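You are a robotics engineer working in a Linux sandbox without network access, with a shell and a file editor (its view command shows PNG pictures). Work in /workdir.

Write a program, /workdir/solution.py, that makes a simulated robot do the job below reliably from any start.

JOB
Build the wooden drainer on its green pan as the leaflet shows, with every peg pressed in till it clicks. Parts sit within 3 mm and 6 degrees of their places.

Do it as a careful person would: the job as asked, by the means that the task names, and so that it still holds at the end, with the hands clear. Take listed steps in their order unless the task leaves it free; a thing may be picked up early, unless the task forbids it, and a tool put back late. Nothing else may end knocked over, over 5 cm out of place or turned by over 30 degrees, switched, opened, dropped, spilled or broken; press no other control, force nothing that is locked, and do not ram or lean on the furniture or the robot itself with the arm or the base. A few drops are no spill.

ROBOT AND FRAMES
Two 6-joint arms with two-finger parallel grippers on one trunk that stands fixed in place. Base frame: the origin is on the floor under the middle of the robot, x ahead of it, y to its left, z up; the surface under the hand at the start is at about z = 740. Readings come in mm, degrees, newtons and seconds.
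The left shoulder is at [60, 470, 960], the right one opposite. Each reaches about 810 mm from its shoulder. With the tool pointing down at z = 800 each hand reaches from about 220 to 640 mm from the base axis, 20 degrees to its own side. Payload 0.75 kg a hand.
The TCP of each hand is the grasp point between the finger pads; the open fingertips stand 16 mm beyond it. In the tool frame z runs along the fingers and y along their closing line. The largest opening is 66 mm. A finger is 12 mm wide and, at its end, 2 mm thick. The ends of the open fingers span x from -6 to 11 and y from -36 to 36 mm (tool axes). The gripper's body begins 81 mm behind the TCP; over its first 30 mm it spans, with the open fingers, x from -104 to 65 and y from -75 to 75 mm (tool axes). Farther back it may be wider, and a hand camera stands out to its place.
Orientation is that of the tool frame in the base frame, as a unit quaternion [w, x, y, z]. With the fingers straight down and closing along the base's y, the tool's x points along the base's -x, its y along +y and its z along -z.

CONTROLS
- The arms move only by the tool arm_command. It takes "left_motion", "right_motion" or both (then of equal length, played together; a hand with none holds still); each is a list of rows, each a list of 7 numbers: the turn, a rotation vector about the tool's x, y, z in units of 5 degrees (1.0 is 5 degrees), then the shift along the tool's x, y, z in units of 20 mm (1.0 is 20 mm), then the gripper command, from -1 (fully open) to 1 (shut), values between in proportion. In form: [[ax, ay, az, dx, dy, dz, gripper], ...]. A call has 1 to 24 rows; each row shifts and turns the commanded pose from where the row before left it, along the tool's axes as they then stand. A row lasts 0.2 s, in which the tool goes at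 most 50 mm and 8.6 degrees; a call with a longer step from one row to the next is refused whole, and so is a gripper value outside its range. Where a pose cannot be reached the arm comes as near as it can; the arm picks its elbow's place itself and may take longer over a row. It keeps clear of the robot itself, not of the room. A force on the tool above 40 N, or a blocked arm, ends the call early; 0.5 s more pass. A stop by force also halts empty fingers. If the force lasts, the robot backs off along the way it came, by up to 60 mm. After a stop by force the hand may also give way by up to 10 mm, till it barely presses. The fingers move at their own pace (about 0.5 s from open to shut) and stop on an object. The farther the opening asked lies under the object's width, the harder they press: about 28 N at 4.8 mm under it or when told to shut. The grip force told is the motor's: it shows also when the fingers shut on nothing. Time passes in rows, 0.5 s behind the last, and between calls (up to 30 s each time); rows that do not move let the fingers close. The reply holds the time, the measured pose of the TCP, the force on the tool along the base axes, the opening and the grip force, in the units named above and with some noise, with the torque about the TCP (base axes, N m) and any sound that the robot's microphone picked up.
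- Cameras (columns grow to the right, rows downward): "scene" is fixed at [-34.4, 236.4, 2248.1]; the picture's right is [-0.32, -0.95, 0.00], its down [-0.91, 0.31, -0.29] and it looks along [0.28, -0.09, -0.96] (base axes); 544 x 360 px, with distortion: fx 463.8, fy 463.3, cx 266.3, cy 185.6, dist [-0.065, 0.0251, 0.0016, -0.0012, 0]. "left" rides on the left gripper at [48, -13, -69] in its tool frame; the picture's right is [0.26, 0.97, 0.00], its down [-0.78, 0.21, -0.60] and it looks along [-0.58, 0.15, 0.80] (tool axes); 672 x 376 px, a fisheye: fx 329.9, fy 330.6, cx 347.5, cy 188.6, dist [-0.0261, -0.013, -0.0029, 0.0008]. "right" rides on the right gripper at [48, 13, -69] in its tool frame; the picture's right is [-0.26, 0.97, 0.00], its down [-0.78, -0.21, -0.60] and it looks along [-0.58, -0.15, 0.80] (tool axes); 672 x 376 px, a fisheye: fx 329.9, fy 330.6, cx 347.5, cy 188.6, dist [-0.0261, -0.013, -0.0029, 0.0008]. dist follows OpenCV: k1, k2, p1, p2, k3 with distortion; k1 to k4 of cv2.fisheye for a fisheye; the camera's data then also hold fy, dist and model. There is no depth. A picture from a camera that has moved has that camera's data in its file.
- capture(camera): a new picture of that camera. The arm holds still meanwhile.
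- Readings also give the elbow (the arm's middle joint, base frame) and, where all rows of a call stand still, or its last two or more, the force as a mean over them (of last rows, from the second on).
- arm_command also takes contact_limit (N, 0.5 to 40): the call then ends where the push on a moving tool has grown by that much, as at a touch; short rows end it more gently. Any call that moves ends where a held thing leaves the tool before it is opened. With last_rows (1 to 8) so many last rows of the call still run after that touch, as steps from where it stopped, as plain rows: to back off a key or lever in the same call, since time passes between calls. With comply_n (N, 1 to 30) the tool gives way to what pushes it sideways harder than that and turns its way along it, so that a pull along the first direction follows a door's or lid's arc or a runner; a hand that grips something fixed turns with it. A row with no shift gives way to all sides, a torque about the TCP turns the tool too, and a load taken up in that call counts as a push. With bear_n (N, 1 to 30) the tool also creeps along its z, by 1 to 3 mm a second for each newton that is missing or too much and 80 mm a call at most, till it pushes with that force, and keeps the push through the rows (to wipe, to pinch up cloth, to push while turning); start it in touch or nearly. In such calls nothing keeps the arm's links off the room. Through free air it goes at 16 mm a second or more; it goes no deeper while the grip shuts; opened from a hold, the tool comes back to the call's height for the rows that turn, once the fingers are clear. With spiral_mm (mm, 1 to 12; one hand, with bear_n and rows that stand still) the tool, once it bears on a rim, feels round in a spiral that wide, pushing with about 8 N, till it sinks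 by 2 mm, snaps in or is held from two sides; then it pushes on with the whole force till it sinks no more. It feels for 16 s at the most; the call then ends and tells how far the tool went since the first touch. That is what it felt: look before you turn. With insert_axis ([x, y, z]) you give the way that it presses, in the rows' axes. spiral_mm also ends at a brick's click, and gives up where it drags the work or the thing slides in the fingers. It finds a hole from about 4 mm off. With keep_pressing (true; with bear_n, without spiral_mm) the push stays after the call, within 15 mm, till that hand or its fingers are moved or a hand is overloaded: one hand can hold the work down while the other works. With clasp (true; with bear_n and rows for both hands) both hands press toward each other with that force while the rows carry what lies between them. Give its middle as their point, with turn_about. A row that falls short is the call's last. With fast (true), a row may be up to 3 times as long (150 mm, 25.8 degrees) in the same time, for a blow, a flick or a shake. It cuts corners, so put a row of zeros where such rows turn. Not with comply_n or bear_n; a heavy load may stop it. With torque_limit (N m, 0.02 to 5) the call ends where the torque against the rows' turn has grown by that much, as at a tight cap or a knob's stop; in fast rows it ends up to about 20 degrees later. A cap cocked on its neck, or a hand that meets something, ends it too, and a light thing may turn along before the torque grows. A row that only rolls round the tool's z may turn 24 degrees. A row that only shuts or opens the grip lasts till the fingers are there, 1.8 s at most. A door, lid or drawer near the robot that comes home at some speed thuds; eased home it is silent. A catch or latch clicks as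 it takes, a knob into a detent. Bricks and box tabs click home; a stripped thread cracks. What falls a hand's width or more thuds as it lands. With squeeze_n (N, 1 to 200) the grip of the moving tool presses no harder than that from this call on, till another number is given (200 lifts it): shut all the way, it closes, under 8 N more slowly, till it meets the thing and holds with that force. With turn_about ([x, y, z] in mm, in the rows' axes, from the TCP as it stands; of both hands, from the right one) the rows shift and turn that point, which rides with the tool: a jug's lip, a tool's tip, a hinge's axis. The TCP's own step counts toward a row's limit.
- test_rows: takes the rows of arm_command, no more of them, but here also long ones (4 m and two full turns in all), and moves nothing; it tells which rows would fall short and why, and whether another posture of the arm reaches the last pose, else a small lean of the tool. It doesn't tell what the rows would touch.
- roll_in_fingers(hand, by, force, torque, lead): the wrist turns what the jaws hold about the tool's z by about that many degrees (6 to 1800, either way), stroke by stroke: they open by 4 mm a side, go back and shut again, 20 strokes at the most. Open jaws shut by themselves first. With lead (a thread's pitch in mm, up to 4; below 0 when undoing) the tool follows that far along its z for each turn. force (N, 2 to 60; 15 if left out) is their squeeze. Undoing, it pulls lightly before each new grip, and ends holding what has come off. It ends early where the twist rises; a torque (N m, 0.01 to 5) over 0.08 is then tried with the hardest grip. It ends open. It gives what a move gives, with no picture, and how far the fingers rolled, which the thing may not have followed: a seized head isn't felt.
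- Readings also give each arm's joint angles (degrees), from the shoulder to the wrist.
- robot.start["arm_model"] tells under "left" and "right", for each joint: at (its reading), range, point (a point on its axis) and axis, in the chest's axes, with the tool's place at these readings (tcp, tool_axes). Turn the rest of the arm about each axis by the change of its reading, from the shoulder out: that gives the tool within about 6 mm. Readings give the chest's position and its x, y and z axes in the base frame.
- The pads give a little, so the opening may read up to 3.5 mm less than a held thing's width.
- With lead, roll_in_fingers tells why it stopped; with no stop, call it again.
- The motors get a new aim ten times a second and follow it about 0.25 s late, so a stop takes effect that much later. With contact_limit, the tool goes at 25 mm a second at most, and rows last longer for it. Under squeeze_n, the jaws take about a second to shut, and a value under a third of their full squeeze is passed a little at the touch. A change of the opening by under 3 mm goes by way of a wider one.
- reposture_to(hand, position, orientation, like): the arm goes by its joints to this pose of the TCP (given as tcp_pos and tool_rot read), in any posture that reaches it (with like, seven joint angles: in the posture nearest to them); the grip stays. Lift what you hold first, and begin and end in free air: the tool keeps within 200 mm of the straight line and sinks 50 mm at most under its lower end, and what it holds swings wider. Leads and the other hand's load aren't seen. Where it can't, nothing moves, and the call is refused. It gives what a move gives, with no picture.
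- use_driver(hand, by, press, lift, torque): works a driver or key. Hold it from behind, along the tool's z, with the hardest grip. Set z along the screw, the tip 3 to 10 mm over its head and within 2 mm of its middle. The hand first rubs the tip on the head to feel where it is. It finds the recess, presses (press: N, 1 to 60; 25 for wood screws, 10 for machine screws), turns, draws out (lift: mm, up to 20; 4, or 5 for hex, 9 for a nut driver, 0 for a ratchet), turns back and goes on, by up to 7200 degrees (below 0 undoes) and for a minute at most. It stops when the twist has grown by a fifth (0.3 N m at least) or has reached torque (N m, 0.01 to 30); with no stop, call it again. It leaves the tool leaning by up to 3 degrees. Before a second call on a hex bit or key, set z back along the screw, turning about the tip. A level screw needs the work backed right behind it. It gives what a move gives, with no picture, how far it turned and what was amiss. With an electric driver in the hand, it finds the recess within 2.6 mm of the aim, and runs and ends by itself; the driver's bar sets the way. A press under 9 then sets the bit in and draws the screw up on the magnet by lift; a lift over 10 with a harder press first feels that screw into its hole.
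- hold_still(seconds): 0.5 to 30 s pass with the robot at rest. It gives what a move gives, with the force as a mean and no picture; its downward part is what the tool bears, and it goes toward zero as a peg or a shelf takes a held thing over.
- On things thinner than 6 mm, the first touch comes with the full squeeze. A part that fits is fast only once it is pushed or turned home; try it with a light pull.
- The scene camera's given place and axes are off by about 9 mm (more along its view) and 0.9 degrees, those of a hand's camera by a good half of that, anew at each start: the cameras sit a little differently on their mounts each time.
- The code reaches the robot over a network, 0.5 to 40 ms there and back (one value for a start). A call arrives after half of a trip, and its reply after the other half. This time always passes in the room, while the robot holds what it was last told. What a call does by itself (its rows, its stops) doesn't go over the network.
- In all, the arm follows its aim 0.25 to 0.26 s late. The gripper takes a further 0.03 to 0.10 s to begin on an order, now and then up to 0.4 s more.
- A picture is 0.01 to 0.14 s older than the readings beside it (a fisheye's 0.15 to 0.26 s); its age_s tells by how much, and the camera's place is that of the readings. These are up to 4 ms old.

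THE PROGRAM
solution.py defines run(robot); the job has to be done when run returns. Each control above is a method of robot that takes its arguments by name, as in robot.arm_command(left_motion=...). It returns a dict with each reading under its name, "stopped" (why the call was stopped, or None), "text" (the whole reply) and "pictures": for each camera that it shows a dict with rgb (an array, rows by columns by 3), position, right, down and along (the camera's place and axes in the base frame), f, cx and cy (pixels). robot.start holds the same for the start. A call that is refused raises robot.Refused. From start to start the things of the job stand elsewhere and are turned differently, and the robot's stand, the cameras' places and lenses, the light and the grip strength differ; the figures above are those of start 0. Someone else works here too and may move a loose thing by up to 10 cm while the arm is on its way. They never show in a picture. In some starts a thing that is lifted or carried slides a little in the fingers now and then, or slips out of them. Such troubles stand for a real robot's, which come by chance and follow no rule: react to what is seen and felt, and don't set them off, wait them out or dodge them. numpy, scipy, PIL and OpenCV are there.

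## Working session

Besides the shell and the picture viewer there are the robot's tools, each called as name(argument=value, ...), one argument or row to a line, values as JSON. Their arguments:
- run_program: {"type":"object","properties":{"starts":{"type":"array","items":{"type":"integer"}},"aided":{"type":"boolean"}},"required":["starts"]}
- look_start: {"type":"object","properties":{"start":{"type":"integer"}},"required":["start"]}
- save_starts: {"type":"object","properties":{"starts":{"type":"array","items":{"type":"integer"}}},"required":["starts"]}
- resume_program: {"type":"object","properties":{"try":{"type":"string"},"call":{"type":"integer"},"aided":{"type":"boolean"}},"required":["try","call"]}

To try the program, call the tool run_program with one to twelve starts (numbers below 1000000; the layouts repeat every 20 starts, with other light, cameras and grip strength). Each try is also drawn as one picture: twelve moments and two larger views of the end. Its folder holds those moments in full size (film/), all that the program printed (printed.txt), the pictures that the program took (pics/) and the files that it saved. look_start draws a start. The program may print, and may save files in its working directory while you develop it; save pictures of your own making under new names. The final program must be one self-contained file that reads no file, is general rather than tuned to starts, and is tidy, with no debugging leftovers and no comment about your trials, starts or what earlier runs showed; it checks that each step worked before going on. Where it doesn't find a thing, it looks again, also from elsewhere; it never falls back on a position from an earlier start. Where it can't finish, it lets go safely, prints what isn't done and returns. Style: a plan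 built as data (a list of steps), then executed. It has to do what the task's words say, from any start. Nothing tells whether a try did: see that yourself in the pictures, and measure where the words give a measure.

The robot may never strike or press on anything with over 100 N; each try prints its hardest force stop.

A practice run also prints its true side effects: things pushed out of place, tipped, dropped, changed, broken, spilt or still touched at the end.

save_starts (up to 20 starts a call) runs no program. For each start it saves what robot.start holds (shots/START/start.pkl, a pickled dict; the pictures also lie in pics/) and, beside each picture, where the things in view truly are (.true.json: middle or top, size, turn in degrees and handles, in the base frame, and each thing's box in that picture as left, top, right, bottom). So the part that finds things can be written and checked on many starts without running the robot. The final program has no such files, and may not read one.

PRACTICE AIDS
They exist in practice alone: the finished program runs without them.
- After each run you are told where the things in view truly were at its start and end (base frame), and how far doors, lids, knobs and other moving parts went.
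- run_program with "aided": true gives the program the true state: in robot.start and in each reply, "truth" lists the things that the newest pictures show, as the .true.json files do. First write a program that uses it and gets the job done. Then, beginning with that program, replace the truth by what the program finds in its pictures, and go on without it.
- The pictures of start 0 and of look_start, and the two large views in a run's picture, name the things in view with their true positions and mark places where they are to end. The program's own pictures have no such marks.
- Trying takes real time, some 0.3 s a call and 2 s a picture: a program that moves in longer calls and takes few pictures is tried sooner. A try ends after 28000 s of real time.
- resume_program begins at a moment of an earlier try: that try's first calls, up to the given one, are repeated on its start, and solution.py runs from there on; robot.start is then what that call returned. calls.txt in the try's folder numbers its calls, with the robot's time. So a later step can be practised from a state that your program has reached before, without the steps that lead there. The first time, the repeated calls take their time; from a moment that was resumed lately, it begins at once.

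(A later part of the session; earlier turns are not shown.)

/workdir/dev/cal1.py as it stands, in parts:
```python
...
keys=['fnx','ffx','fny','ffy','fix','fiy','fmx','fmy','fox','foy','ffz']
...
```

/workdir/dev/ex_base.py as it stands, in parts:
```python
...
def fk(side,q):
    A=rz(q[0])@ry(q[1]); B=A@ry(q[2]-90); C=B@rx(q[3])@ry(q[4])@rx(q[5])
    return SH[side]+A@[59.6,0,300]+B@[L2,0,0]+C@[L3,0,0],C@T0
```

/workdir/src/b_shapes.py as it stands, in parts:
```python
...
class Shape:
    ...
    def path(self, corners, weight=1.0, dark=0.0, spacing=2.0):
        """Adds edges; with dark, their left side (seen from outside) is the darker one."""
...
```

View /workdir/start0/pics/000_scene.png

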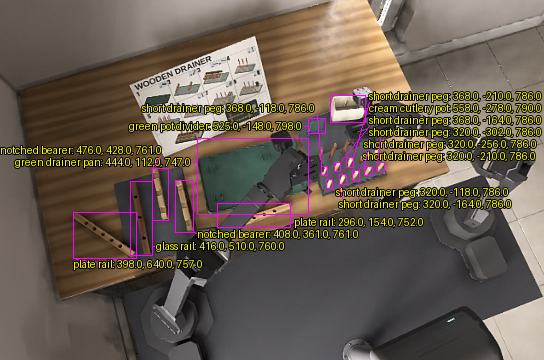

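View /workdir/start0/pics/000_right.png

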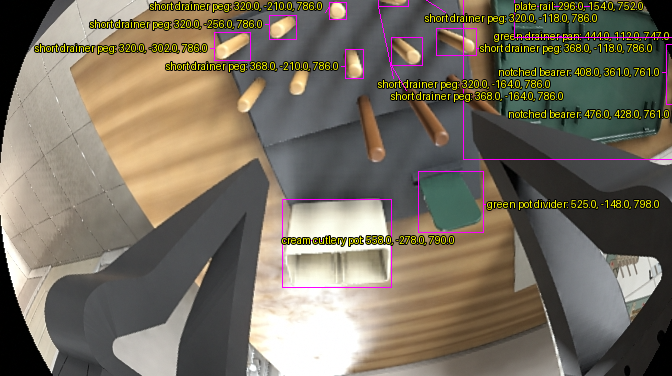

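```bash
cd /workdir; cat dev/summ.py; python dev/summ.py | cut -c1-420; cat dev/sheet.py
```

```text
import json,glob,pickle
for s in range(20):
    seen={}
    for c in ['scene','left','right']:
        for t in json.load(open(f'shots/{s}/pics/000_{c}.true.json'))['things']:
            seen[(t['name'],tuple(t['centre']))]=t
    d=pickle.load(open(f'shots/{s}/start.pkl','rb'))
    print('---',s,d['left_tcp_pos'],d['right_tcp_pos'],d['chest position'],d['pictures']['scene']['position'])
    pegs=[]
    for (n,c),t in seen.items():
        if n=='short drainer peg': pegs.append(c[:2]); continue
        print('  ',n,c,t['yaw'],t['tilt'],t['foot_top_z'],t['size'])
    print('   pegs',pegs)
--- 0 [287.0, 41.2, 1053.4] [359.2, -214.5, 995.5] [0.1, -0.0, 960.1] [ -34.4  236.4 2248.1]
   green drainer pan (444.0, 112.0, 747.0) -95.0 0 [740.0, 754.0] [350.0, 204.0, 14.0]
   notched bearer (476.0, 428.0, 761.0) -94.0 0 [748.0, 774.0] [18.0, 176.0, 26.0]
   notched bearer (408.0, 361.0, 761.0) -93.0 0 [748.0, 774.0] [18.0, 176.0, 26.0]
   plate rail (398.0, 640.0, 757.0) -141.0 3 [740.0, 774.0] [250.0, 20.0, 24.0]
   plate rail (296.0, 154.0, 752.0) -90.0 0 [740.0, 764.0] [250.0, 20.0, 24.0]
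   glass rail (416.0, 510.0, 760.0) -3.0 0 [748.0, 772.0] [250.0, 20.0, 24.0]
   cream cutlery pot (558.0, -278.0, 790.0) -12.0 0 [748.0, 833.0] [56.0, 110.0, 85.0]
   green pot divider (525.0, -148.0, 798.0) -90.0 0 [748.0, 848.0] [49.0, 4.0, 100.0]
   pegs [(320.0, -118.0), (320.0, -164.0), (320.0, -210.0), (320.0, -256.0), (320.0, -302.0), (368.0, -118.0), (368.0, -164.0), (368.0, -210.0)]
--- 1 [351.1, 41.6, 978.4] [425.3, -320.7, 1020.4] [0.0, -0.0, 960.0] [ -49.9 -167.8 2240. ]
   green drainer pan (470.0, 18.0, 747.0) -87.0 0 [740.0, 754.0] [350.0, 204.0, 14.0]
   notched bearer (301.0, 206.0, 760.0) -14.0 4 [740.0, 779.0] [18.0, 176.0, 26.0]
   notched bearer (500.0, 237.0, 761.0) 91.0 0 [748.0, 774.0] [18.0, 176.0, 26.0]
   plate rail (491.0, 492.0, 750.0) -10.0 90 [740.0, 760.0] [250.0, 20.0, 24.0]
   plate rail (448.0, 340.0, 760.0) -2.0 0 [748.0, 772.0] [250.0, 20.0, 24.0]
   glass rail (450.0, 390.0, 760.0) -2.0 0 [748.0, 772.0] [250.0, 20.0, 24.0]
   cream cutlery pot (566.0, -409.0, 790.0) 144.0 0 [748.0, 833.0] [56.0, 110.0, 85.0]
   green pot divider (525.0, -248.0, 798.0) -90.0 0 [748.0, 848.0] [49.0, 4.0, 100.0]
   pegs [(320.0, -218.0), (320.0, -264.0), (320.0, -310.0), (320.0, -356.0), (320.0, -402.0), (368.0, -218.0), (368.0, -264.0), (368.0, -310.0)]
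--- 2 [333.5, 118.3, 984.1] [310.8, -731.7, 983.0] [-0.1, -0.0, 959.9] [ -44.3 -257.6 2222.3]
   green drainer pan (513.0, 119.0, 747.0) 86.0 0 [740.0, 754.0] [350.0, 204.0, 14.0]
   notched bearer (532.0, 399.0, 761.0) -96.0 0 [748.0, 774.0] [18.0, 176.0, 26.0]
   notched bearer (527.0, 349.0, 761.0) -96.0 0 [748.0, 774.0] [18.0, 176.0, 26.0]
   plate rail (495.0, 567.0, 760.0) -19.0 0 [748.0, 772.0] [250.0, 20.0, 24.0]
   plate rail (537.0, 448.0, 760.0) -6.0 0 [748.0, 772.0] [250.0, 20.0, 24.0]
   glass rail (541.0, 498.0, 760.0) -6.0 0 [748.0, 772.0] [250.0, 20.0, 24.0]
   cream cutlery pot (602.0, -359.0, 788.0) -136.0 5 [740.0, 836.0] [56.0, 110.0, 85.0]
   green pot divider (625.0, -148.0, 798.0) -90.0 0 [748.0, 848.0] [49.0, 4.0, 100.0]
   pegs [(420.0, -118.0), (420.0, -164.0), (420.0, -210.0), (420.0, -256.0), (420.0, -302.0), (468.0, -118.0), (468.0, -164.0), (468.0, -210.0)]
--- 3 [279.3, 78.7, 1076.1] [429.9, -319.3, 1036.7] [0.0, -0.1, 959.9] [-110.9  232.8 2269.1]
   green drainer pan (460.0, 70.0, 747.0) -90.0 0 [740.0, 754.0] [350.0, 204.0, 14.0]
   notched bearer (511.0, 309.0, 761.0) -62.0 0 [748.0, 774.0] [18.0, 176.0, 26.0]
   notched bearer (488.0, 697.0, 753.0) 130.0 0 [740.0, 766.0] [18.0, 176.0, 26.0]
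   plate rail (440.0, 500.0, 760.0) 0.0 0 [748.0, 772.0] [250.0, 20.0, 24.0]
   plate rail (440.0, 400.0, 760.0) 0.0 0 [748.0, 772.0] [250.0, 20.0, 24.0]
   glass rail (440.0, 450.0, 760.0) 0.0 0 [748.0, 772.0] [250.0, 20.0, 24.0]
   cream cutlery pot (488.0, -440.0, 782.0) 120.0 0 [740.0, 825.0] [56.0, 110.0, 85.0]
   green pot divider (525.0, -198.0, 798.0) -90.0 0 [748.0, 848.0] [49.0, 4.0, 100.0]
   pegs [(320.0, -168.0), (320.0, -214.0), (320.0, -260.0), (320.0, -306.0), (320.0, -352.0), (368.0, -168.0), (368.0, -214.0), (368.0, -260.0)]
--- 4 [288.7, 32.3, 1039.8] [407.7, -338.2, 974.1] [0.2, 0.0, 960.1] [-300.1  279.7 2188.2]
   green drainer pan (574.0, -30.0, 747.0) -90.0 0 [740.0, 754.0] [350.0, 204.0, 14.0]
   notched bearer (598.0, 243.0, 761.0) -94.0 0 [748.0, 774.0] [18.0, 176.0, 26.0]
   notched bearer (424.0, -42.0, 753.0) 6.0 0 [740.0, 766.0] [18.0, 176.0, 26.0]
   plate rail (593.0, 405.0, 760.0) -173.0 0 [748.0, 772.0] [250.0, 20.0, 24.0]
   plate rail (602.0, 292.0, 760.0) -4.0 0 [748.0, 772.0] [250.0, 20.0, 24.0]
   glass rail (606.0, 342.0, 760.0) -4.0 0 [748.0, 772.0] [250.0, 20.0, 24.0]
   cream cutlery pot (692.0, -472.0, 790.0) -113.0 0 [748.0, 833.0] [56.0, 110.0, 85.0]
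   green pot divider (675.0, -298.0, 798.0) -90.0 0 [748.0, 848.0] [49.0, 4.0, 100.0]
   pegs [(470.0, -268.0), (470.0, -314.0), (470.0, -360.0), (470.0, -406.0), (470.0, -452.0), (518.0, -268.0), (518.0, -314.0), (518.0, -360.0)]
--- 5 [344.7, 80.5, 1019.2] [400.1, -240.8, 982.9] [0.0, 0.2, 960.0] [ -70.6  240.5 2199.3]
   green drainer pan (509.0, 118.0, 747.0) -83.0 0 [740.0, 754.0] [350.0, 204.0, 14.0]
   notched bearer (547.0, 407.0, 761.0) 87.0 0 [748.0, 774.0] [18.0, 176.0, 26.0]
   notched bearer (509.0, 361.0, 761.0) -86.0 0 [748.0, 774.0] [18.0, 176.0, 26.0]
   plate rail (495.0, 560.0, 760.0) 4.0 0 [748.0, 772.0] [250.0, 20.0, 24.0]
   plate rail (340.0, 228.0, 752.0) -83.0 0 [740.0, 764.0] [250.0, 20.0, 24.0]
   glass rail (429.0, 460.0, 760.0) 12.0 0 [748.0, 772.0] [250.0, 20.0, 24.0]
   cream cutlery pot (564.0, -329.0, 790.0) 28.0 0 [748.0, 833.0] [56.0, 110.0, 85.0]
   green pot divider (575.0, -148.0, 798.0) -90.0 0 [748.0, 848.0] [49.0, 4.0, 100.0]
   pegs [(370.0, -118.0), (370.0, -164.0), (370.0, -210.0), (370.0, -256.0), (370.0, -302.0), (418.0, -118.0), (418.0, -164.0), (418.0, -210.0)]
--- 6 [338.7, 102.0, 1007.6] [433.2, -274.7, 975.8] [-0.0, -0.1, 960.1] [-459.5 -454.5 2146.3]
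   green drainer pan (427.0, 72.0, 747.0) -98.0 0 [740.0, 754.0] [350.0, 204.0, 14.0]
   notched bearer (425.0, 359.0, 761.0) -91.0 0 [748.0, 774.0] [18.0, 176.0, 26.0]
   notched bearer (425.0, 309.0, 761.0) -91.0 0 [748.0, 774.0] [18.0, 176.0, 26.0]
   plate rail (552.0, 583.0, 757.0) -144.0 3 [740.0, 774.0] [250.0, 20.0, 24.0]
   plate rail (463.0, 405.0, 760.0) 0.0 0 [748.0, 772.0] [250.0, 20.0, 24.0]
   glass rail (427.0, 459.0, 760.0) -1.0 0 [748.0, 772.0] [250.0, 20.0, 24.0]
   cream cutlery pot (416.0, -482.0, 782.0) -149.0 0 [740.0, 825.0] [56.0, 110.0, 85.0]
   green pot divider (525.0, -198.0, 798.0) -90.0 0 [748.0, 848.0] [49.0, 4.0, 100.0]
   pegs [(320.0, -168.0), (320.0, -214.0), (320.0, -260.0), (320.0, -306.0), (320.0, -352.0), (368.0, -168.0), (368.0, -214.0), (368.0, -260.0)]
--- 7 [282.9, 65.8, 1060.0] [350.6, -228.5, 1056.8] [-0.1, -0.1, 960.1] [-128.3  519.8 2088.9]
   green drainer pan (554.0, 15.0, 747.0) -89.0 0 [740.0, 754.0] [350.0, 204.0, 14.0]
   notched bearer (548.0, 289.0, 761.0) 96.0 0 [748.0, 774.0] [18.0, 176.0, 26.0]
   notched bearer (566.0, 235.0, 761.0) 97.0 0 [748.0, 774.0] [18.0, 176.0, 26.0]
   plate rail (531.0, 484.0, 757.0) -170.0 14 [740.0, 775.0] [250.0, 20.0, 24.0]
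   plate rail (547.0, 353.0, 760.0) 4.0 0 [748.0, 772.0] [250.0, 20.0, 24.0]
   glass rail (544.0, 403.0, 760.0) 4.0 0 [748.0, 772.0] [250.0, 20.0, 24.0]
   cream cutlery pot (489.0, -508.0, 782.0) -127.0 0 [740.0, 825.0] [56.0, 110.0, 85.0]
   green pot divider (625.0, -248.0, 798.0) -90.0 0 [748.0, 848.0] [49.0, 4.0, 100.0]
   pegs [(420.0, -218.0), (420.0, -264.0), (420.0, -310.0), (420.0, -356.0), (420.0, -402.0), (468.0, -218.0), (468.0, -264.0), (468.0, -310.0)]
--- 8 [281.7, 70.4, 1045.7] [368.0, -199.6, 1036.1] [0.1, 0.2, 960.0] [-221.5 -192.5 2253. ]
   green drainer pan (512.0, 117.0, 747.0) -93.0 0 [740.0, 754.0] [350.0, 204.0, 14.0]
   notched bearer (494.0, 394.0, 761.0) -91.0 0 [748.0, 774.0] [18.0, 176.0, 26.0]
   notched bearer (493.0, 344.0, 761.0) -91.0 0 [748.0, 774.0] [18.0, 176.0, 26.0]
   plate rail (522.0, 714.0, 752.0) -157.0 0 [740.0, 764.0] [250.0, 20.0, 24.0]
   plate rail (495.0, 444.0, 760.0) -1.0 0 [748.0, 772.0] [250.0, 20.0, 24.0]
   glass rail (470.0, 535.0, 760.0) 176.0 0 [748.0, 772.0] [250.0, 20.0, 24.0]
   cream cutlery pot (628.0, -300.0, 790.0) -114.0 0 [748.0, 833.0] [56.0, 110.0, 85.0]
   green pot divider (575.0, -148.0, 798.0) -90.0 0 [748.0, 848.0] [49.0, 4.0, 100.0]
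   pegs [(370.0, -118.0), (370.0, -164.0), (370.0, -210.0), (370.0, -256.0), (370.0, -302.0), (418.0, -118.0), (418.0, -164.0), (418.0, -210.0)]
--- 9 [289.1, 24.0, 1064.2] [396.9, -393.7, 1052.9] [0.1, -0.0, 960.1] [ -88.2  257.5 2296.5]
   green drainer pan (510.0, 20.0, 747.0) -90.0 0 [740.0, 754.0] [350.0, 204.0, 14.0]
   notched bearer (592.0, 278.0, 761.0) -80.0 0 [748.0, 774.0] [18.0, 176.0, 26.0]
   notched bearer (379.0, 240.0, 761.0) -104.0 0 [748.0, 774.0] [18.0, 176.0, 26.0]
   plate rail (650.0, 553.0, 752.0) 173.0 0 [740.0, 764.0] [250.0, 20.0, 24.0]
   plate rail (539.0, 328.0, 760.0) 0.0 0 [748.0, 772.0] [250.0, 20.0, 24.0]
   glass rail (490.0, 400.0, 760.0) 0.0 0 [748.0, 772.0] [250.0, 20.0, 24.0]
   cream cutlery pot (507.0, -456.0, 788.0) 163.0 6 [740.0, 836.0] [56.0, 110.0, 85.0]
   green pot divider (575.0, -248.0, 798.0) -90.0 0 [748.0, 848.0] [49.0, 4.0, 100.0]
   pegs [(370.0, -218.0), (370.0, -264.0), (370.0, -310.0), (370.0, -356.0), (370.0, -402.0), (418.0, -218.0), (418.0, -264.0), (418.0, -310.0)]
--- 10 [289.6, -3.6, 998.7] [411.7, -398.5, 1009.6] [-0.0, -0.1, 959.9] [-127.4  192.7 2309.4]
   green drainer pan (403.0, 41.0, 747.0) -93.0 0 [740.0, 754.0] [350.0, 204.0, 14.0]
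   notched bearer (475.0, 310.0, 761.0) -90.0 0 [748.0, 774.0] [18.0, 176.0, 26.0]
   notched bearer (458.0, 255.0, 761.0) -83.0 0 [748.0, 774.0] [18.0, 176.0, 26.0]
   plate rail (573.0, 543.0, 752.0) -173.0 0 [740.0, 764.0] [250.0, 20.0, 24.0]
   plate rail (403.0, 363.0, 760.0) -1.0 0 [748.0, 772.0] [250.0, 20.0, 24.0]
   glass rail (404.0, 413.0, 760.0) -1.0 0 [748.0, 772.0] [250.0, 20.0, 24.0]
   cream cutlery pot (327.0, -460.0, 782.0) -91.0 0 [740.0, 825.0] [56.0, 110.0, 85.0]
   green pot divider (475.0, -248.0, 798.0) -90.0 0 [748.0, 848.0] [49.0, 4.0, 100.0]
   pegs [(270.0, -218.0), (270.0, -264.0), (270.0, -310.0), (270.0, -356.0), (270.0, -402.0), (318.0, -218.0), (318.0, -264.0), (318.0, -310.0)]
--- 11 [281.1, 72.7, 1066.5] [356.2, -218.7, 1029.8] [-0.2, 0.2, 960.0] [-206.4  484.7 2255.9]
   green drainer pan (474.0, 63.0, 747.0) -89.0 0 [740.0, 754.0] [350.0, 204.0, 14.0]
   notched bearer (518.0, 613.0, 753.0) 99.0 0 [740.0, 766.0] [18.0, 176.0, 26.0]
   notched bearer (425.0, 320.0, 761.0) 57.0 0 [748.0, 774.0] [18.0, 176.0, 26.0]
   plate rail (490.0, 500.0, 760.0) 0.0 0 [748.0, 772.0] [250.0, 20.0, 24.0]
   plate rail (500.0, 399.0, 760.0) 0.0 0 [748.0, 772.0] [250.0, 20.0, 24.0]
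   glass rail (476.0, 465.0, 760.0) 0.0 0 [748.0, 772.0] [250.0, 20.0, 24.0]
   cream cutlery pot (656.0, -361.0, 789.0) 41.0 6 [740.0, 837.0] [56.0, 110.0, 85.0]
   green pot divider (575.0, -198.0, 798.0) -90.0 0 [748.0, 848.0] [49.0, 4.0, 100.0]
   pegs [(370.0, -168.0), (370.0, -214.0), (370.0, -260.0), (370.0, -306.0), (370.0, -352.0), (418.0, -168.0), (418.0, -214.0), (418.0, -260.0)]
--- 12 [285.0, 55.7, 1060.5] [332.5, -302.8, 1028.3] [0.1, 0.2, 959.9] [-311.1  490.5 2200.9]
   green drainer pan (527.0, 18.0, 747.0) -94.0 0 [740.0, 754.0] [350.0, 204.0, 14.0]
   notched bearer (488.0, 263.0, 761.0) 100.0 0 [748.0, 774.0] [18.0, 176.0, 26.0]
   notched bearer (347.0, 226.0, 761.0) -175.0 5 [740.0, 781.0] [18.0, 176.0, 26.0]
   plate rail (534.0, 566.0, 752.0) -179.0 0 [740.0, 764.0] [250.0, 20.0, 24.0]
   plate rail (482.0, 348.0, 760.0) -1.0 0 [748.0, 772.0] [250.0, 20.0, 24.0]
   glass rail (417.0, 434.0, 760.0) 176.0 0 [748.0, 772.0] [250.0, 20.0, 24.0]
   cream cutlery pot (456.0, -529.0, 782.0) 26.0 0 [740.0, 825.0] [56.0, 110.0, 85.0]
   green pot divider (575.0, -248.0, 798.0) -90.0 0 [748.0, 848.0] [49.0, 4.0, 100.0]
   pegs [(370.0, -218.0), (370.0, -264.0), (370.0, -310.0), (370.0, -356.0), (370.0, -402.0), (418.0, -218.0), (418.0, -264.0), (418.0, -310.0)]
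--- 13 [397.9, 128.9, 971.9] [380.6, -172.6, 988.3] [0.2, -0.2, 959.9] [-306.6  220.7 2244.9]
   green drainer pan (491.0, 112.0, 747.0) -88.0 0 [740.0, 754.0] [350.0, 204.0, 14.0]
   notched bearer (500.0, 391.0, 761.0) -94.0 0 [748.0, 774.0] [18.0, 176.0, 26.0]
   notched bearer (497.0, 341.0, 761.0) -94.0 0 [748.0, 774.0] [18.0, 176.0, 26.0]
   plate rail (527.0, 556.0, 760.0) -13.0 0 [748.0, 772.0] [250.0, 20.0, 24.0]
   plate rail (504.0, 441.0, 760.0) -4.0 0 [748.0, 772.0] [250.0, 20.0, 24.0]
   glass rail (507.0, 490.0, 760.0) -4.0 0 [748.0, 772.0] [250.0, 20.0, 24.0]
   cream cutlery pot (625.0, -263.0, 790.0) 146.0 0 [748.0, 833.0] [56.0, 110.0, 85.0]
   green pot divider (575.0, -148.0, 798.0) -90.0 0 [748.0, 848.0] [49.0, 4.0, 100.0]
   pegs [(370.0, -118.0), (370.0, -164.0), (370.0, -210.0), (370.0, -256.0), (370.0, -302.0), (418.0, -118.0), (418.0, -164.0), (418.0, -210.0)]
--- 14 [345.7, 77.7, 1020.1] [441.3, -389.4, 993.1] [0.2, -0.1, 960.0] [ -89.7    9.8 2292.6]
   green drainer pan (533.0, 28.0, 747.0) -83.0 0 [740.0, 754.0] [350.0, 204.0, 14.0]
   notched bearer (522.0, 321.0, 761.0) -90.0 0 [748.0, 774.0] [18.0, 176.0, 26.0]
   notched bearer (523.0, 271.0, 761.0) -90.0 0 [748.0, 774.0] [18.0, 176.0, 26.0]
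   plate rail (474.0, 553.0, 756.0) 36.0 2 [740.0, 773.0] [250.0, 20.0, 24.0]
   plate rail (522.0, 371.0, 760.0) 0.0 0 [748.0, 772.0] [250.0, 20.0, 24.0]
   glass rail (522.0, 421.0, 760.0) 0.0 0 [748.0, 772.0] [250.0, 20.0, 24.0]
   cream cutlery pot (705.0, -356.0, 789.0) 109.0 6 [740.0, 837.0] [56.0, 110.0, 85.0]
   green pot divider (625.0, -248.0, 798.0) -90.0 0 [748.0, 848.0] [49.0, 4.0, 100.0]
   pegs [(420.0, -218.0), (420.0, -264.0), (420.0, -310.0), (420.0, -356.0), (420.0, -402.0), (468.0, -218.0), (468.0, -264.0), (468.0, -310.0)]
--- 15 [348.8, 62.4, 996.8] [342.2, -240.2, 1025.8] [0.1, -0.2, 960.1] [-304.4  173.3 2204.6]
   green drainer pan (521.0, 11.0, 747.0) -91.0 0 [740.0, 754.0] [350.0, 204.0, 14.0]
   notched bearer (607.0, 323.0, 761.0) -92.0 0 [748.0, 774.0] [18.0, 176.0, 26.0]
   notched bearer (351.0, 226.0, 761.0) 6.0 0 [748.0, 774.0] [18.0, 176.0, 26.0]
   plate rail (482.0, 450.0, 760.0) 3.0 0 [748.0, 772.0] [250.0, 20.0, 24.0]
   plate rail (521.0, 359.0, 760.0) -178.0 0 [748.0, 772.0] [250.0, 20.0, 24.0]
   glass rail (485.0, 400.0, 760.0) 3.0 0 [748.0, 772.0] [250.0, 20.0, 24.0]
   cream cutlery pot (652.0, -284.0, 788.0) 4.0 12 [740.0, 836.0] [56.0, 110.0, 85.0]
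   green pot divider (575.0, -248.0, 798.0) -90.0 0 [748.0, 848.0] [49.0, 4.0, 100.0]
   pegs [(370.0, -218.0), (370.0, -264.0), (370.0, -310.0), (370.0, -356.0), (370.0, -402.0), (418.0, -218.0), (418.0, -264.0), (418.0, -310.0)]
--- 16 [328.9, 131.1, 995.6] [324.4, -141.9, 1036.1] [0.1, -0.0, 960.1] [-362.3  475.4 2208.1]
   green drainer pan (559.0, 126.0, 747.0) -87.0 0 [740.0, 754.0] [350.0, 204.0, 14.0]
   notched bearer (562.0, 416.0, 761.0) 68.0 0 [748.0, 774.0] [18.0, 176.0, 26.0]
   notched bearer (400.0, 124.0, 753.0) -13.0 0 [740.0, 766.0] [18.0, 176.0, 26.0]
   plate rail (579.0, 635.0, 758.0) 151.0 6 [740.0, 775.0] [250.0, 20.0, 24.0]
   plate rail (549.0, 495.0, 760.0) -9.0 0 [748.0, 772.0] [250.0, 20.0, 24.0]
   glass rail (557.0, 544.0, 760.0) -9.0 0 [748.0, 772.0] [250.0, 20.0, 24.0]
   cream cutlery pot (658.0, -311.0, 790.0) 178.0 0 [748.0, 833.0] [56.0, 110.0, 85.0]
   green pot divider (625.0, -148.0, 798.0) -90.0 0 [748.0, 848.0] [49.0, 4.0, 100.0]
   pegs [(420.0, -118.0), (420.0, -164.0), (420.0, -210.0), (420.0, -256.0), (420.0, -302.0), (468.0, -118.0), (468.0, -164.0), (468.0, -210.0)]
--- 17 [285.9, 48.9, 1068.4] [386.9, -250.4, 985.2] [0.0, -0.2, 960.0] [-278.3  356.9 2188.6]
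   green drainer pan (570.0, 74.0, 747.0) -88.0 0 [740.0, 754.0] [350.0, 204.0, 14.0]
   notched bearer (547.0, 361.0, 761.0) -84.0 0 [748.0, 774.0] [18.0, 176.0, 26.0]
   notched bearer (580.0, 274.0, 749.0) 89.0 90 [740.0, 758.0] [18.0, 176.0, 26.0]
   plate rail (498.0, 513.0, 760.0) -3.0 0 [748.0, 772.0] [250.0, 20.0, 24.0]
   plate rail (542.0, 411.0, 760.0) 6.0 0 [748.0, 772.0] [250.0, 20.0, 24.0]
   glass rail (537.0, 461.0, 760.0) 6.0 0 [748.0, 772.0] [250.0, 20.0, 24.0]
   cream cutlery pot (642.0, -377.0, 790.0) 159.0 0 [748.0, 833.0] [56.0, 110.0, 85.0]
   green pot divider (625.0, -198.0, 798.0) -90.0 0 [748.0, 848.0] [49.0, 4.0, 100.0]
   pegs [(420.0, -168.0), (420.0, -214.0), (420.0, -260.0), (420.0, -306.0), (420.0, -352.0), (468.0, -168.0), (468.0, -214.0), (468.0, -260.0)]
--- 18 [337.7, 108.8, 1028.6] [403.5, -244.2, 981.9] [-0.1, -0.0, 960.0] [-319.1  226.7 2237.6]
   green drainer pan (471.0, 114.0, 747.0) -89.0 0 [740.0, 754.0] [350.0, 204.0, 14.0]
   notched bearer (298.0, 290.0, 758.0) 8.0 4 [740.0, 777.0] [18.0, 176.0, 26.0]
   notched bearer (435.0, 346.0, 761.0) -93.0 0 [748.0, 774.0] [18.0, 176.0, 26.0]
   plate rail (501.0, 671.0, 752.0) -150.0 0 [740.0, 764.0] [250.0, 20.0, 24.0]
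   plate rail (441.0, 445.0, 760.0) -3.0 0 [748.0, 772.0] [250.0, 20.0, 24.0]
   glass rail (407.0, 495.0, 760.0) 175.0 0 [748.0, 772.0] [250.0, 20.0, 24.0]
   cream cutlery pot (352.0, -408.0, 782.0) 81.0 0 [740.0, 825.0] [56.0, 110.0, 85.0]
   green pot divider (525.0, -148.0, 798.0) -90.0 0 [748.0, 848.0] [49.0, 4.0, 100.0]
   pegs [(320.0, -118.0), (320.0, -164.0), (320.0, -210.0), (320.0, -256.0), (320.0, -302.0), (368.0, -118.0), (368.0, -164.0), (368.0, -210.0)]
--- 19 [277.8, 83.0, 1068.7] [325.6, -139.6, 1012.3] [-0.1, 0.0, 960.1] [-483.5 -326.9 2202.5]
   green drainer pan (452.0, 115.0, 747.0) -95.0 0 [740.0, 754.0] [350.0, 204.0, 14.0]
   notched bearer (532.0, 419.0, 761.0) -84.0 0 [748.0, 774.0] [18.0, 176.0, 26.0]
   notched bearer (388.0, 342.0, 761.0) 100.0 0 [748.0, 774.0] [18.0, 176.0, 26.0]
   plate rail (557.0, 672.0, 752.0) 126.0 0 [740.0, 764.0] [250.0, 20.0, 24.0]
   plate rail (494.0, 453.0, 760.0) 8.0 0 [748.0, 772.0] [250.0, 20.0, 24.0]
   glass rail (414.0, 501.0, 760.0) 7.0 0 [748.0, 772.0] [250.0, 20.0, 24.0]
   cream cutlery pot (600.0, -307.0, 789.0) 42.0 7 [740.0, 838.0] [56.0, 110.0, 85.0]
   green pot divider (525.0, -148.0, 798.0) -90.0 0 [748.0, 848.0] [49.0, 4.0, 100.0]
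   pegs [(320.0, -118.0), (320.0, -164.0), (320.0, -210.0), (320.0, -256.0), (320.0, -302.0), (368.0, -118.0), (368.0, -164.0), (368.0, -210.0)]
import cv2,numpy as np
def sheet(ims,path,cols=2,scale=1,labels=None):
    ims=[cv2.resize(np.ascontiguousarray(i),None,fx=scale,fy=scale,interpolation=cv2.INTER_CUBIC if scale>1 else cv2.INTER_AREA) for i in ims]
    h=max(i.shape[0] for i in ims);w=max(i.shape[1] for i in ims)
    W=np.zeros((h*((len(ims)+cols-1)//cols),w*cols,3),np.uint8)
    for k,i in enumerate(ims):
        if i.ndim==2: i=np.dstack([i]*3)
        i=i.copy()
        if labels: cv2.putText(i,str(labels[k]),(4,14),0,0.45,(255,255,0),1,cv2.LINE_AA)
        W[k//cols*h:k//cols*h+i.shape[0],k%cols*w:k%cols*w+i.shape[1]]=i
    cv2.imwrite(path,W[:,:,::-1])
```

```bash
cd /workdir; ls runs/007_start10 runs/007_start10/film runs/006_start10/film; head -c 1500 runs/007_start10/printed.txt; echo; cat solution.py | tail -40; python -c "
import pickle;d=pickle.load(open('shots/0/start.pkl','rb'));print(d.keys());print(d['arm_model']['left'])"
```

```text
runs/006_start10/film:
00_0s.png
01_17s.png
02_29s.png
03_48s.png
04_68s.png
05_86s.png
06_92s.png
07_109s.png
08_133s.png
09_158s.png
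10_175s.png
11_193s.png

runs/007_start10:
calls.txt
film
film.png
log.pkl
pics
printed.txt
solution.py

runs/007_start10/film:
00_0s.png
01_6s.png
02_11s.png
03_11s.png
04_16s.png
05_22s.png
06_28s.png
07_33s.png
08_39s.png
09_39s.png
10_44s.png
11_46s.png

SH={'left':np.array([60,470,960.]),'right':np.array([60,-470,960.])}
L1=np.hypot(59.6,300);A1=np.degrees(np.arctan2(59.6,300));L2=300.;L3=199.8
T0=np.array([[0,0,1.],[0,1,0],[-1,0,0]])
def ik(side,p,R):
    w=np.array(p)-R[:,2]*L3-SH[side]
    t1=np.degrees(np.arctan2(w[1],w[0])); r=np.hypot(w[0],w[1]); D=np.linalg.norm(w)
    if D>L1+L2-2: return None
    el=np.degrees(np.arctan2(r,w[2]))
    a=np.degrees(np.arccos((L1**2+D*D-L2**2)/(2*L1*D))); b=np.degrees(np.arccos((L2**2+D*D-L1**2)/(2*L2*D)))
    t2=el-a-A1; t4=el+b-t2
    M=(rz(t1)@ry(t2+t4-90)).T@R@T0.T
    t5,t6,t7=Rot.from_matrix(M).as_euler('XYX',degrees=True)
    q=np.array([t1,t2,t4,t5,t6,t7])
    if t2>69 or t4>176 or t6>124 or abs(t7)>173 or abs(t5)>173: return None
    return q
CAMP={'left':np.array([48,-13,-69.]),'right':np.array([48,13,-69.])}
def viewpose(side,pt,az,el,dist,off=20):
    # camera sees pt from dist, along heading az, el degrees from straight down; pt lies off degrees from the tool axis
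    R=rz(az)@ry(-(el-off))@rz(-15 if side=='left' else 15)@DOWN
    d=rz(az)@ry(-el)@np.array([0,0,-1.])
    return np.array(pt)-d*dist-R@CAMP[side],R
def fk(side,q):
    A=rz(q[0])@ry(q[1]); B=A@ry(q[2]-90); C=B@rx(q[3])@ry(q[4])@rx(q[5])
    return SH[side]+A@[59.6,0,300]+B@[L2,0,0]+C@[L3,0,0],C@T0
def run(robot):
    L=Arm(robot,'left');Rr=Arm(robot,'right');L.cR=DOWN.copy()
    Arm.say=lambda s,t:None
    log=[]
    Rr.go([350,-450,1000],DOWN)
    def goq(tag,q,n=1):
        p,R=fk('left',q); L.go(p,R,n=n); qm=ik('left',L.p,L.R); log.append((tag,q.copy(),qm,L.rep))
    P,R=[450,100,880],rz(-40)@ry(-15)@DOWN
    L.go([450,100,920],R);L.go(P,R); q0=ik('left',P,R)
    for i in range(5): goq('zero',q0)
    for a in list(np.arange(1,16)*.07)+list(np.arange(14,-8,-1)*.07):
        goq('all',q0+a*np.array([1,1,-1,1,1,1]))
    for i in range(3): goq('zero',q0+a*np.array([1,1,-1,1,1,1]),5)
    for i in range(12):
        L.go(L.cp+[0,0,-3]);log.append(('down',ik('left',L.cp,L.cR),ik('left',L.p,L.R),L.rep))
    pickle.dump(log,open('log.pkl','wb'))
dict_keys(['stopped', 'text', 'time_s', 'left_tcp_pos', 'left_tool_rot', 'left_contact_force', 'left_wrist_torque', 'left_gripper_width', 'left_grip_force', 'left_joint angles', 'left_elbow', 'right_tcp_pos', 'right_tool_rot', 'right_contact_force', 'right_wrist_torque', 'right_gripper_width', 'right_grip_force', 'right_joint angles', 'right_elbow', 'chest position', 'chest axes', 'pictures', 'arm_model'])
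{'at': [62.08, 27.96, 0.0, 51.26, 0.06, 101.61, 61.97], 'range': [[-175.0, 175.0], [-104.0, 70.0], [0.0, 0.0], [2.0, 178.0], [-175.0, 175.0], [-105.0, 126.0], [-175.0, 175.0]], 'point': [[60.0, 470.0, -48.1], [60.0, 470.0, 0.0], [60.0, 470.0, 0.0], [150.5, 299.2, 237.0], [242.5, 125.6, 274.5], [288.5, 38.8, 293.2], [287.7, 40.1, 188.4]], 'axis': [[0.0, 0.0, -1.0], [0.8836, 0.4682, 0.0], [0.0, 0.0, 0.0], [0.8836, 0.4682, 0.0], [-0.46, 0.868, -0.187], [0.8837, 0.4681, -0.0011], [0.0078, -0.0124, 0.9999]], 'slides': [False, False, False, False, False, False, False], 'tcp': [287.0, 41.3, 93.4], 'tool_axes': [[-1.0, 0.0014, 0.007], [0.0015, 0.9999, 0.0123], [-0.007, 0.0124, -0.9999]]}
```

```bash
cd /workdir; cat > dev/stiff.py <<'E'
import sys;sys.path.insert(0,'dev')
from ex_base import *
np.set_printoptions(suppress=True,precision=2,linewidth=200)
log=pickle.load(open('runs/007_start10/log.pkl','rb'))
def jac(q):
    p,R=fk('left',q);J=[]
    for e in np.eye(6):
        p2,R2=fk('left',q+e*.01);J.append(np.r_[(p2-p)/1000/np.radians(.01),Rot.from_matrix(R2@R.T).as_rotvec()/np.radians(.01)])
    return np.array(J)
T=[];E=[]
for tag,q,qm,rep in log:
    T.append(jac(qm)@np.r_[rep['left_contact_force'],rep['left_wrist_torque']]);E.append(qm-q)
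T=np.array(T);E=np.array(E)
for i in range(0,len(T),3): print(log[i][0],E[i],T[i])
for j in range(6):
    k=np.polyfit(np.radians(E[:,j]),T[:,j],1);print(j,k,np.std(np.polyval(k,np.radians(E[:,j]))-T[:,j]))
print(log[-1][3]['text'])
E
python dev/stiff.py
```

```text
zero [-0.09 -0.77 -0.88 -0.24  1.65  0.29] [-0.11 -3.11 -2.68 -0.06 -0.63 -0.02]
zero [-0.07 -0.7  -0.88 -0.18  1.74  0.27] [ 0.02 -2.19 -1.66 -0.03 -0.26 -0.01]
all [-0.08 -0.88 -0.56 -0.28  1.34  0.14] [-0.62 -2.87 -2.41 -0.14 -0.56 -0.01]
all [-0.06 -0.77 -0.32 -0.43  1.1   0.2 ] [ 0.31 -1.27  0.23  0.06  0.7  -0.02]
all [-0.06 -0.74 -0.08 -0.56  0.92  0.16] [-0.22  0.06  2.79 -0.15  1.86 -0.04]
all [-0.08 -0.61 -0.16 -0.32  1.34  0.15] [-0.07  1.88  5.81 -0.1   3.42 -0.02]
all [-0.09 -0.7  -0.05 -0.3   1.08  0.18] [ 0.12  1.52  5.27 -0.17  3.19 -0.1 ]
all [ 0.1  -0.59 -0.16 -0.24  1.16  0.22] [-0.02  0.63  3.7  -0.13  2.45 -0.04]
all [ 0.19 -0.36 -0.35 -0.13  1.3   0.36] [-0.08  0.1   2.78 -0.05  2.02  0.  ]
all [ 0.17 -0.08 -0.6  -0.58  1.45  0.53] [-0.38 -1.61 -2.18 -0.   -0.84  0.07]
all [ 0.2   0.17 -0.66 -0.08  1.32  0.43] [-0.19 -1.44 -2.61 -0.06 -1.28  0.  ]
all [ 0.16  0.3  -0.49 -0.26  1.05  0.35] [ 0.15 -1.78 -3.72  0.13 -1.92  0.  ]
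all [ 0.08  0.56 -0.74 -0.04  1.35  0.37] [-0.21  0.31 -0.86 -0.06 -0.9   0.04]
all [ 0.21  0.7  -0.86 -0.23  1.5   0.59] [ 0.61  0.66 -0.19  0.24 -0.49  0.05]
zero [ 0.11  0.82 -0.79 -0.08  1.16 -0.04] [ 0.03 -1.19 -3.95  0.09 -2.26  0.05]
down [ 0.07  0.5  -0.65 -0.1   1.09  0.09] [ 0.44 -1.57 -4.08  0.2  -2.24  0.06]
down [ 0.04 -0.19 -0.46 -0.04  0.96 -0.09] [ 0.4  -1.91 -3.18  0.12 -1.44  0.01]
down [ 0.01 -0.74 -0.61 -0.13  1.26 -0.02] [ 0.48 -2.5  -1.41  0.15  0.02 -0.01]
down [ 0.   -0.87 -0.52 -0.2   1.13  0.01] [-0.3  -2.79 -2.57 -0.07 -0.69  0.  ]
0 [31.97 -0.02] 0.3386458336373318
1 [26.81 -0.94] 1.378750006692332
2 [463.54   3.51] 1.8142275832604329
3 [18.83  0.06] 0.11697340321510602
4 [-46.35   1.02] 1.6145822214999976
5 [ 1.17 -0.01] 0.03998552753540257
time_s: 46.3
left_tcp_pos: [446.2, 94.7, 855.8]
left_tool_rot: [0.126, 0.336, 0.932, -0.053]
left_contact_force: [3.7, -1.4, 6.0]
left_wrist_torque: [0.22, 0.25, -0.02]
left_gripper_width: 65.9
left_grip_force: 0.0
left_joint angles: [44.4, 33.2, 0.0, 82.5, -0.7, 48.6, 5.1]
left_elbow: [210.6, 320.3, 1176.5]
right_tcp_pos: [349.4, -450.2, 998.4]
right_tool_rot: [-0.002, 0.002, 1.0, 0.001]
right_contact_force: [2.3, 0.1, -1.5]
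right_wrist_torque: [0.05, 0.05, 0.0]
right_gripper_width: 66.1
right_grip_force: 0.0
right_joint angles: [3.9, -11.5, 0.0, 114.5, 0.1, 77.2, 4.1]
right_elbow: [59.5, -469.6, 1266.4]
left joints allow a turn about the tool's z of: [180.0, -170.0]
chest position: [-0.0, -0.1, 959.9]
chest axes: [[1.0, 0.0, 0.0], [0.0, 1.0, 0.0], [0.0, 0.0, 1.0]]
```

View /workdir/runs/007_start10/film/05_22s.png

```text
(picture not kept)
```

```bash
cd /workdir; cat dev/cal1.py dev/cal5.py; python -c "
import pickle,numpy as np
d=pickle.load(open('shots/0/start.pkl','rb'));p=d['pictures']['left'];print({k:v for k,v in p.items() if k!='rgb'})
t=pickle.load(open('data/tour10_left.pkl','rb'));tag,a,c=t[3];print(tag,c.keys(),{k:v for k,v in c['pictures']['left'].items() if k!='rgb'}, c['text'][:600]); print(c['truth'][:2])
print({k:round(v,2) for k,v in pickle.load(open('data/D.pkl','rb')).items()})
"
```

```text
exec(open('dev/cal.py').read())
groups=[];sig=np.array([.35,.35,.35,3.,3.,3.])
for s in (10,13,14):
    for side in SIDES:
        log=pickle.load(open(f'data/tour{s}_{side}.pkl','rb'));d=log[0][2]
        e0=inverse(toolpose(d,side))@View(side,d['pictures'][side]).told
        vs=[(View(side,b['pictures'][side]),fingers(a[side+'_gripper_width'])) for t,a,b in log if t=='fing' and side in b['pictures']][:5]
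        e=search(vs[0][0],e0,vs[0][1],S,sig,False)[0]
        groups.append(dict(cam=e,cam0=e0,views=vs,n=(s,side)))
keys=['fnx','ffx','fny','ffy','fix','fiy','fmx','fmy','fox','foy','ffz']
S=bundle(groups,D,keys,5,sig,[(10,6)]*4+[(6,3)]*4+[(3,1)]*5,False)
for g in groups: print(g['n'],gap(g['cam0'],g['cam']),np.round(g['sc'],2))
pickle.dump({g['n']:(g['cam0'],g['cam']) for g in groups},open('data/eyes.pkl','wb'))
for s in range(20):
    d=pickle.load(open(f'shots/{s}/start.pkl','rb'))
    for side in SIDES:
        v=View(side,d['pictures'][side]);e0=inverse(toolpose(d,side))@v.told;w=d[side+'_gripper_width']
        e,sc,n=search(v,e0,fingers(w),S,sig*1.3,False);v.maps={}
        groups.append(dict(cam=e,cam0=e0,views=[(v,fingers(w))],n=(s,side)))
S=bundle(groups,D,keys,5,sig,[(6,3)]*2+[(3,1)]*5,False)
pickle.dump({g['n']:(g['cam0'],g['cam']) for g in groups[:6]},open('data/eyes.pkl','wb'))
X=np.array([gap(g['cam0'],g['cam']) for g in groups[6:]]);print(X.mean(0),X.std(0),abs(X).max(0),np.round([g['sc'][0] for g in groups[6:]],2))
for g in groups:
    if g['n'][0] in(10,13,14): print(g['n'],gap(g['cam0'],g['cam']))
ims=[]
for g in groups[2:4]:
    for v,th in g['views'][::4]:
        a=draw(v,g['cam'],th,S,1,False);mask(v,g['cam'],th[1][1][1,3]*2);a[(v.clear==0)&(a[...,1]!=255),2]=150;ims.append(a)
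sheet(ims,'view/a.png',2)
exec(open('dev/cal.py').read())
from scipy.optimize import least_squares
P=pickle.load(open('data/poses.pkl','rb'));E=pickle.load(open('data/eyes.pkl','rb'))
for name in('','back','drift','back+drift'):
  print(name)
  for n in E:
    side=n[1];G=[g for g in P if g['n']==n and 'cmd' in g['rep']];e0,e=E[n]
    Q=np.array([xb.ik(side,T[:3,3],T[:3,:3]) for T in[g['told']@inverse(e0) for g in G]]);dq=np.sign(np.diff(Q,axis=0,prepend=Q[:1]))
    sg=np.r_[[3]*6,[1,1,.001,8,8,8],[1 if 'back' in name else 1e-3]*6,[.3,.3,.3,1,1,1],[1 if 'drift' in name else 1e-3]*6]
    def res(x):
        x=x*sg;r=[]
        for g,q,f in zip(G,Q,dq):
            p,R=xb.fk(side,q+x[:6]+x[12:18]*f+x[24:]*(g['rep']['time_s']-G[12]['rep']['time_s'])/100);Rb=turn(x[6:9])
            T=pose(Rb@R,Rb@(p-xb.SH[side])+xb.SH[side]+x[9:12])@pose(turn(x[18:21]),x[21:24])
            r.append(gap(T,g['cam']@inverse(e))/[.1,.1,.1,.5,.5,.5])
        return np.r_[np.ravel(r),x/sg]
    s=least_squares(res,np.zeros(len(sg)),loss='soft_l1');r=s.fun[:-len(sg)].reshape(-1,6)*[.1,.1,.1,.5,.5,.5]
    x=s.x*sg
    print('  ',n,np.median(abs(r),0)*1.48,x[12:18].round(2) if 'back' in name else '',x[24:].round(2) if 'drift' in name else '',x[:12].round(1) if not name else '',x[18:24].round(1) if not name else '')
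{'position': array([ 240.1,   27.6, 1122.5]), 'right': array([-0.254 ,  0.9672,  0.0143]), 'down': array([0.7804, 0.1961, 0.5938]), 'along': array([ 0.5715,  0.162 , -0.8044]), 'f': 329.9, 'cx': 347.5, 'cy': 188.6, 'fy': 330.6, 'dist': array([-0.0261, -0.013 , -0.0029,  0.0008]), 'model': 'fisheye', 'age_s': 0.224}
tour dict_keys(['stopped', 'text', 'taken', 'truth', 'pictures']) {'position': array([327.6, 356.5, 998.2]), 'right': array([0.6938, 0.7199, 0.0197]), 'down': array([ 0.5208, -0.5203,  0.6768]), 'along': array([ 0.4975, -0.4593, -0.736 ]), 'f': 329.9, 'cx': 347.5, 'cy': 188.6, 'fy': 330.6, 'dist': array([-0.0261, -0.013 , -0.0029,  0.0008]), 'model': 'fisheye', 'age_s': 0.171} taken
[{'name': 'green drainer pan', 'centre': [403.0, 41.0, 747.0], 'size': [350.0, 204.0, 14.0], 'yaw': -93.0, 'tilt': 0, 'foot_top_z': [740.0, 754.0]}, {'name': 'notched bearer', 'centre': [475.0, 310.0, 761.0], 'size': [18.0, 176.0, 26.0], 'yaw': -90.0, 'tilt': 0, 'foot_top_z': [748.0, 774.0]}]
{'pa': np.float64(174.23), 'pb': np.float64(100.62), 'pz': np.float64(13.04), 'pr': np.float64(10.35), 'qa': np.float64(173.41), 'qb': np.float64(100.41), 'qz': np.float64(1.85), 'floor': np.float64(3.83), 'ribz': np.float64(10.19), 'b0': np.float64(-130.33), 'b1': np.float64(60.56), 'ribx': np.float64(11.92), 'ribt': np.float64(1.08), 'riby': np.float64(54.8), 'ribl': np.float64(11.94), 'stopy': np.float64(90.75), 'stopl': np.float64(6.09), 'potx': np.float64(133.17), 'pribx': np.float64(31.2), 'priby': np.float64(34.26), 'pribl': np.float64(11.97), 'pendy': np.float64(57.92), 'pendl': np.float64(20.17), 'pribz': np.float64(10.32), 'npitch': np.float64(62.14), 'nw': np.float64(10.47), 'nd': np.float64(10.17), 'bw': np.float64(8.98), 'bl': 88, 'bh': np.float64(25.34), 'rw': np.float64(10.12),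 'rl': 125, 'rh': np.float64(23.2), 'rnx': np.float64(95.18), 'rnw': np.float64(9.4), 'rnd': np.float64(7.67), 'hp': np.float64(36.1), 'gp': np.float64(72.22), 'hr': np.float64(6.13), 'ta': np.float64(53.42), 'tb': np.float64(26.12), 'tz': np.float64(86.03), 'tr': np.float64(4.59), 'tw': np.float64(0.04), 'ua': np.float64(54.88), 'ub': np.float64(28.34), 'uz': np.float64(2.95), 'gx': 3.8, 'gt': 1, 'gy': 21, 'gz': 83, 'dw': np.float64(24.26), 'dt': np.float64(0.04), 'dr': np.float64(11.77), 'dh': np.float64(100.08), 'stz': 22, 'tall': np.float64(133.14), 'pegr': np.float64(5.94), 'pegro': np.float64(3.3), 'tx': np.float64(95.87), 'fnx': 8.9, 'ffx': -1.1, 'fny': 0.29, 'ffy': -0.12, 'fix': -19.06, 'fiy': 4.95, 'fmx': -10, 'fmy': 2.42, 'fox': 18.28, 'foy': 24.11, 'ffz': 15}
```

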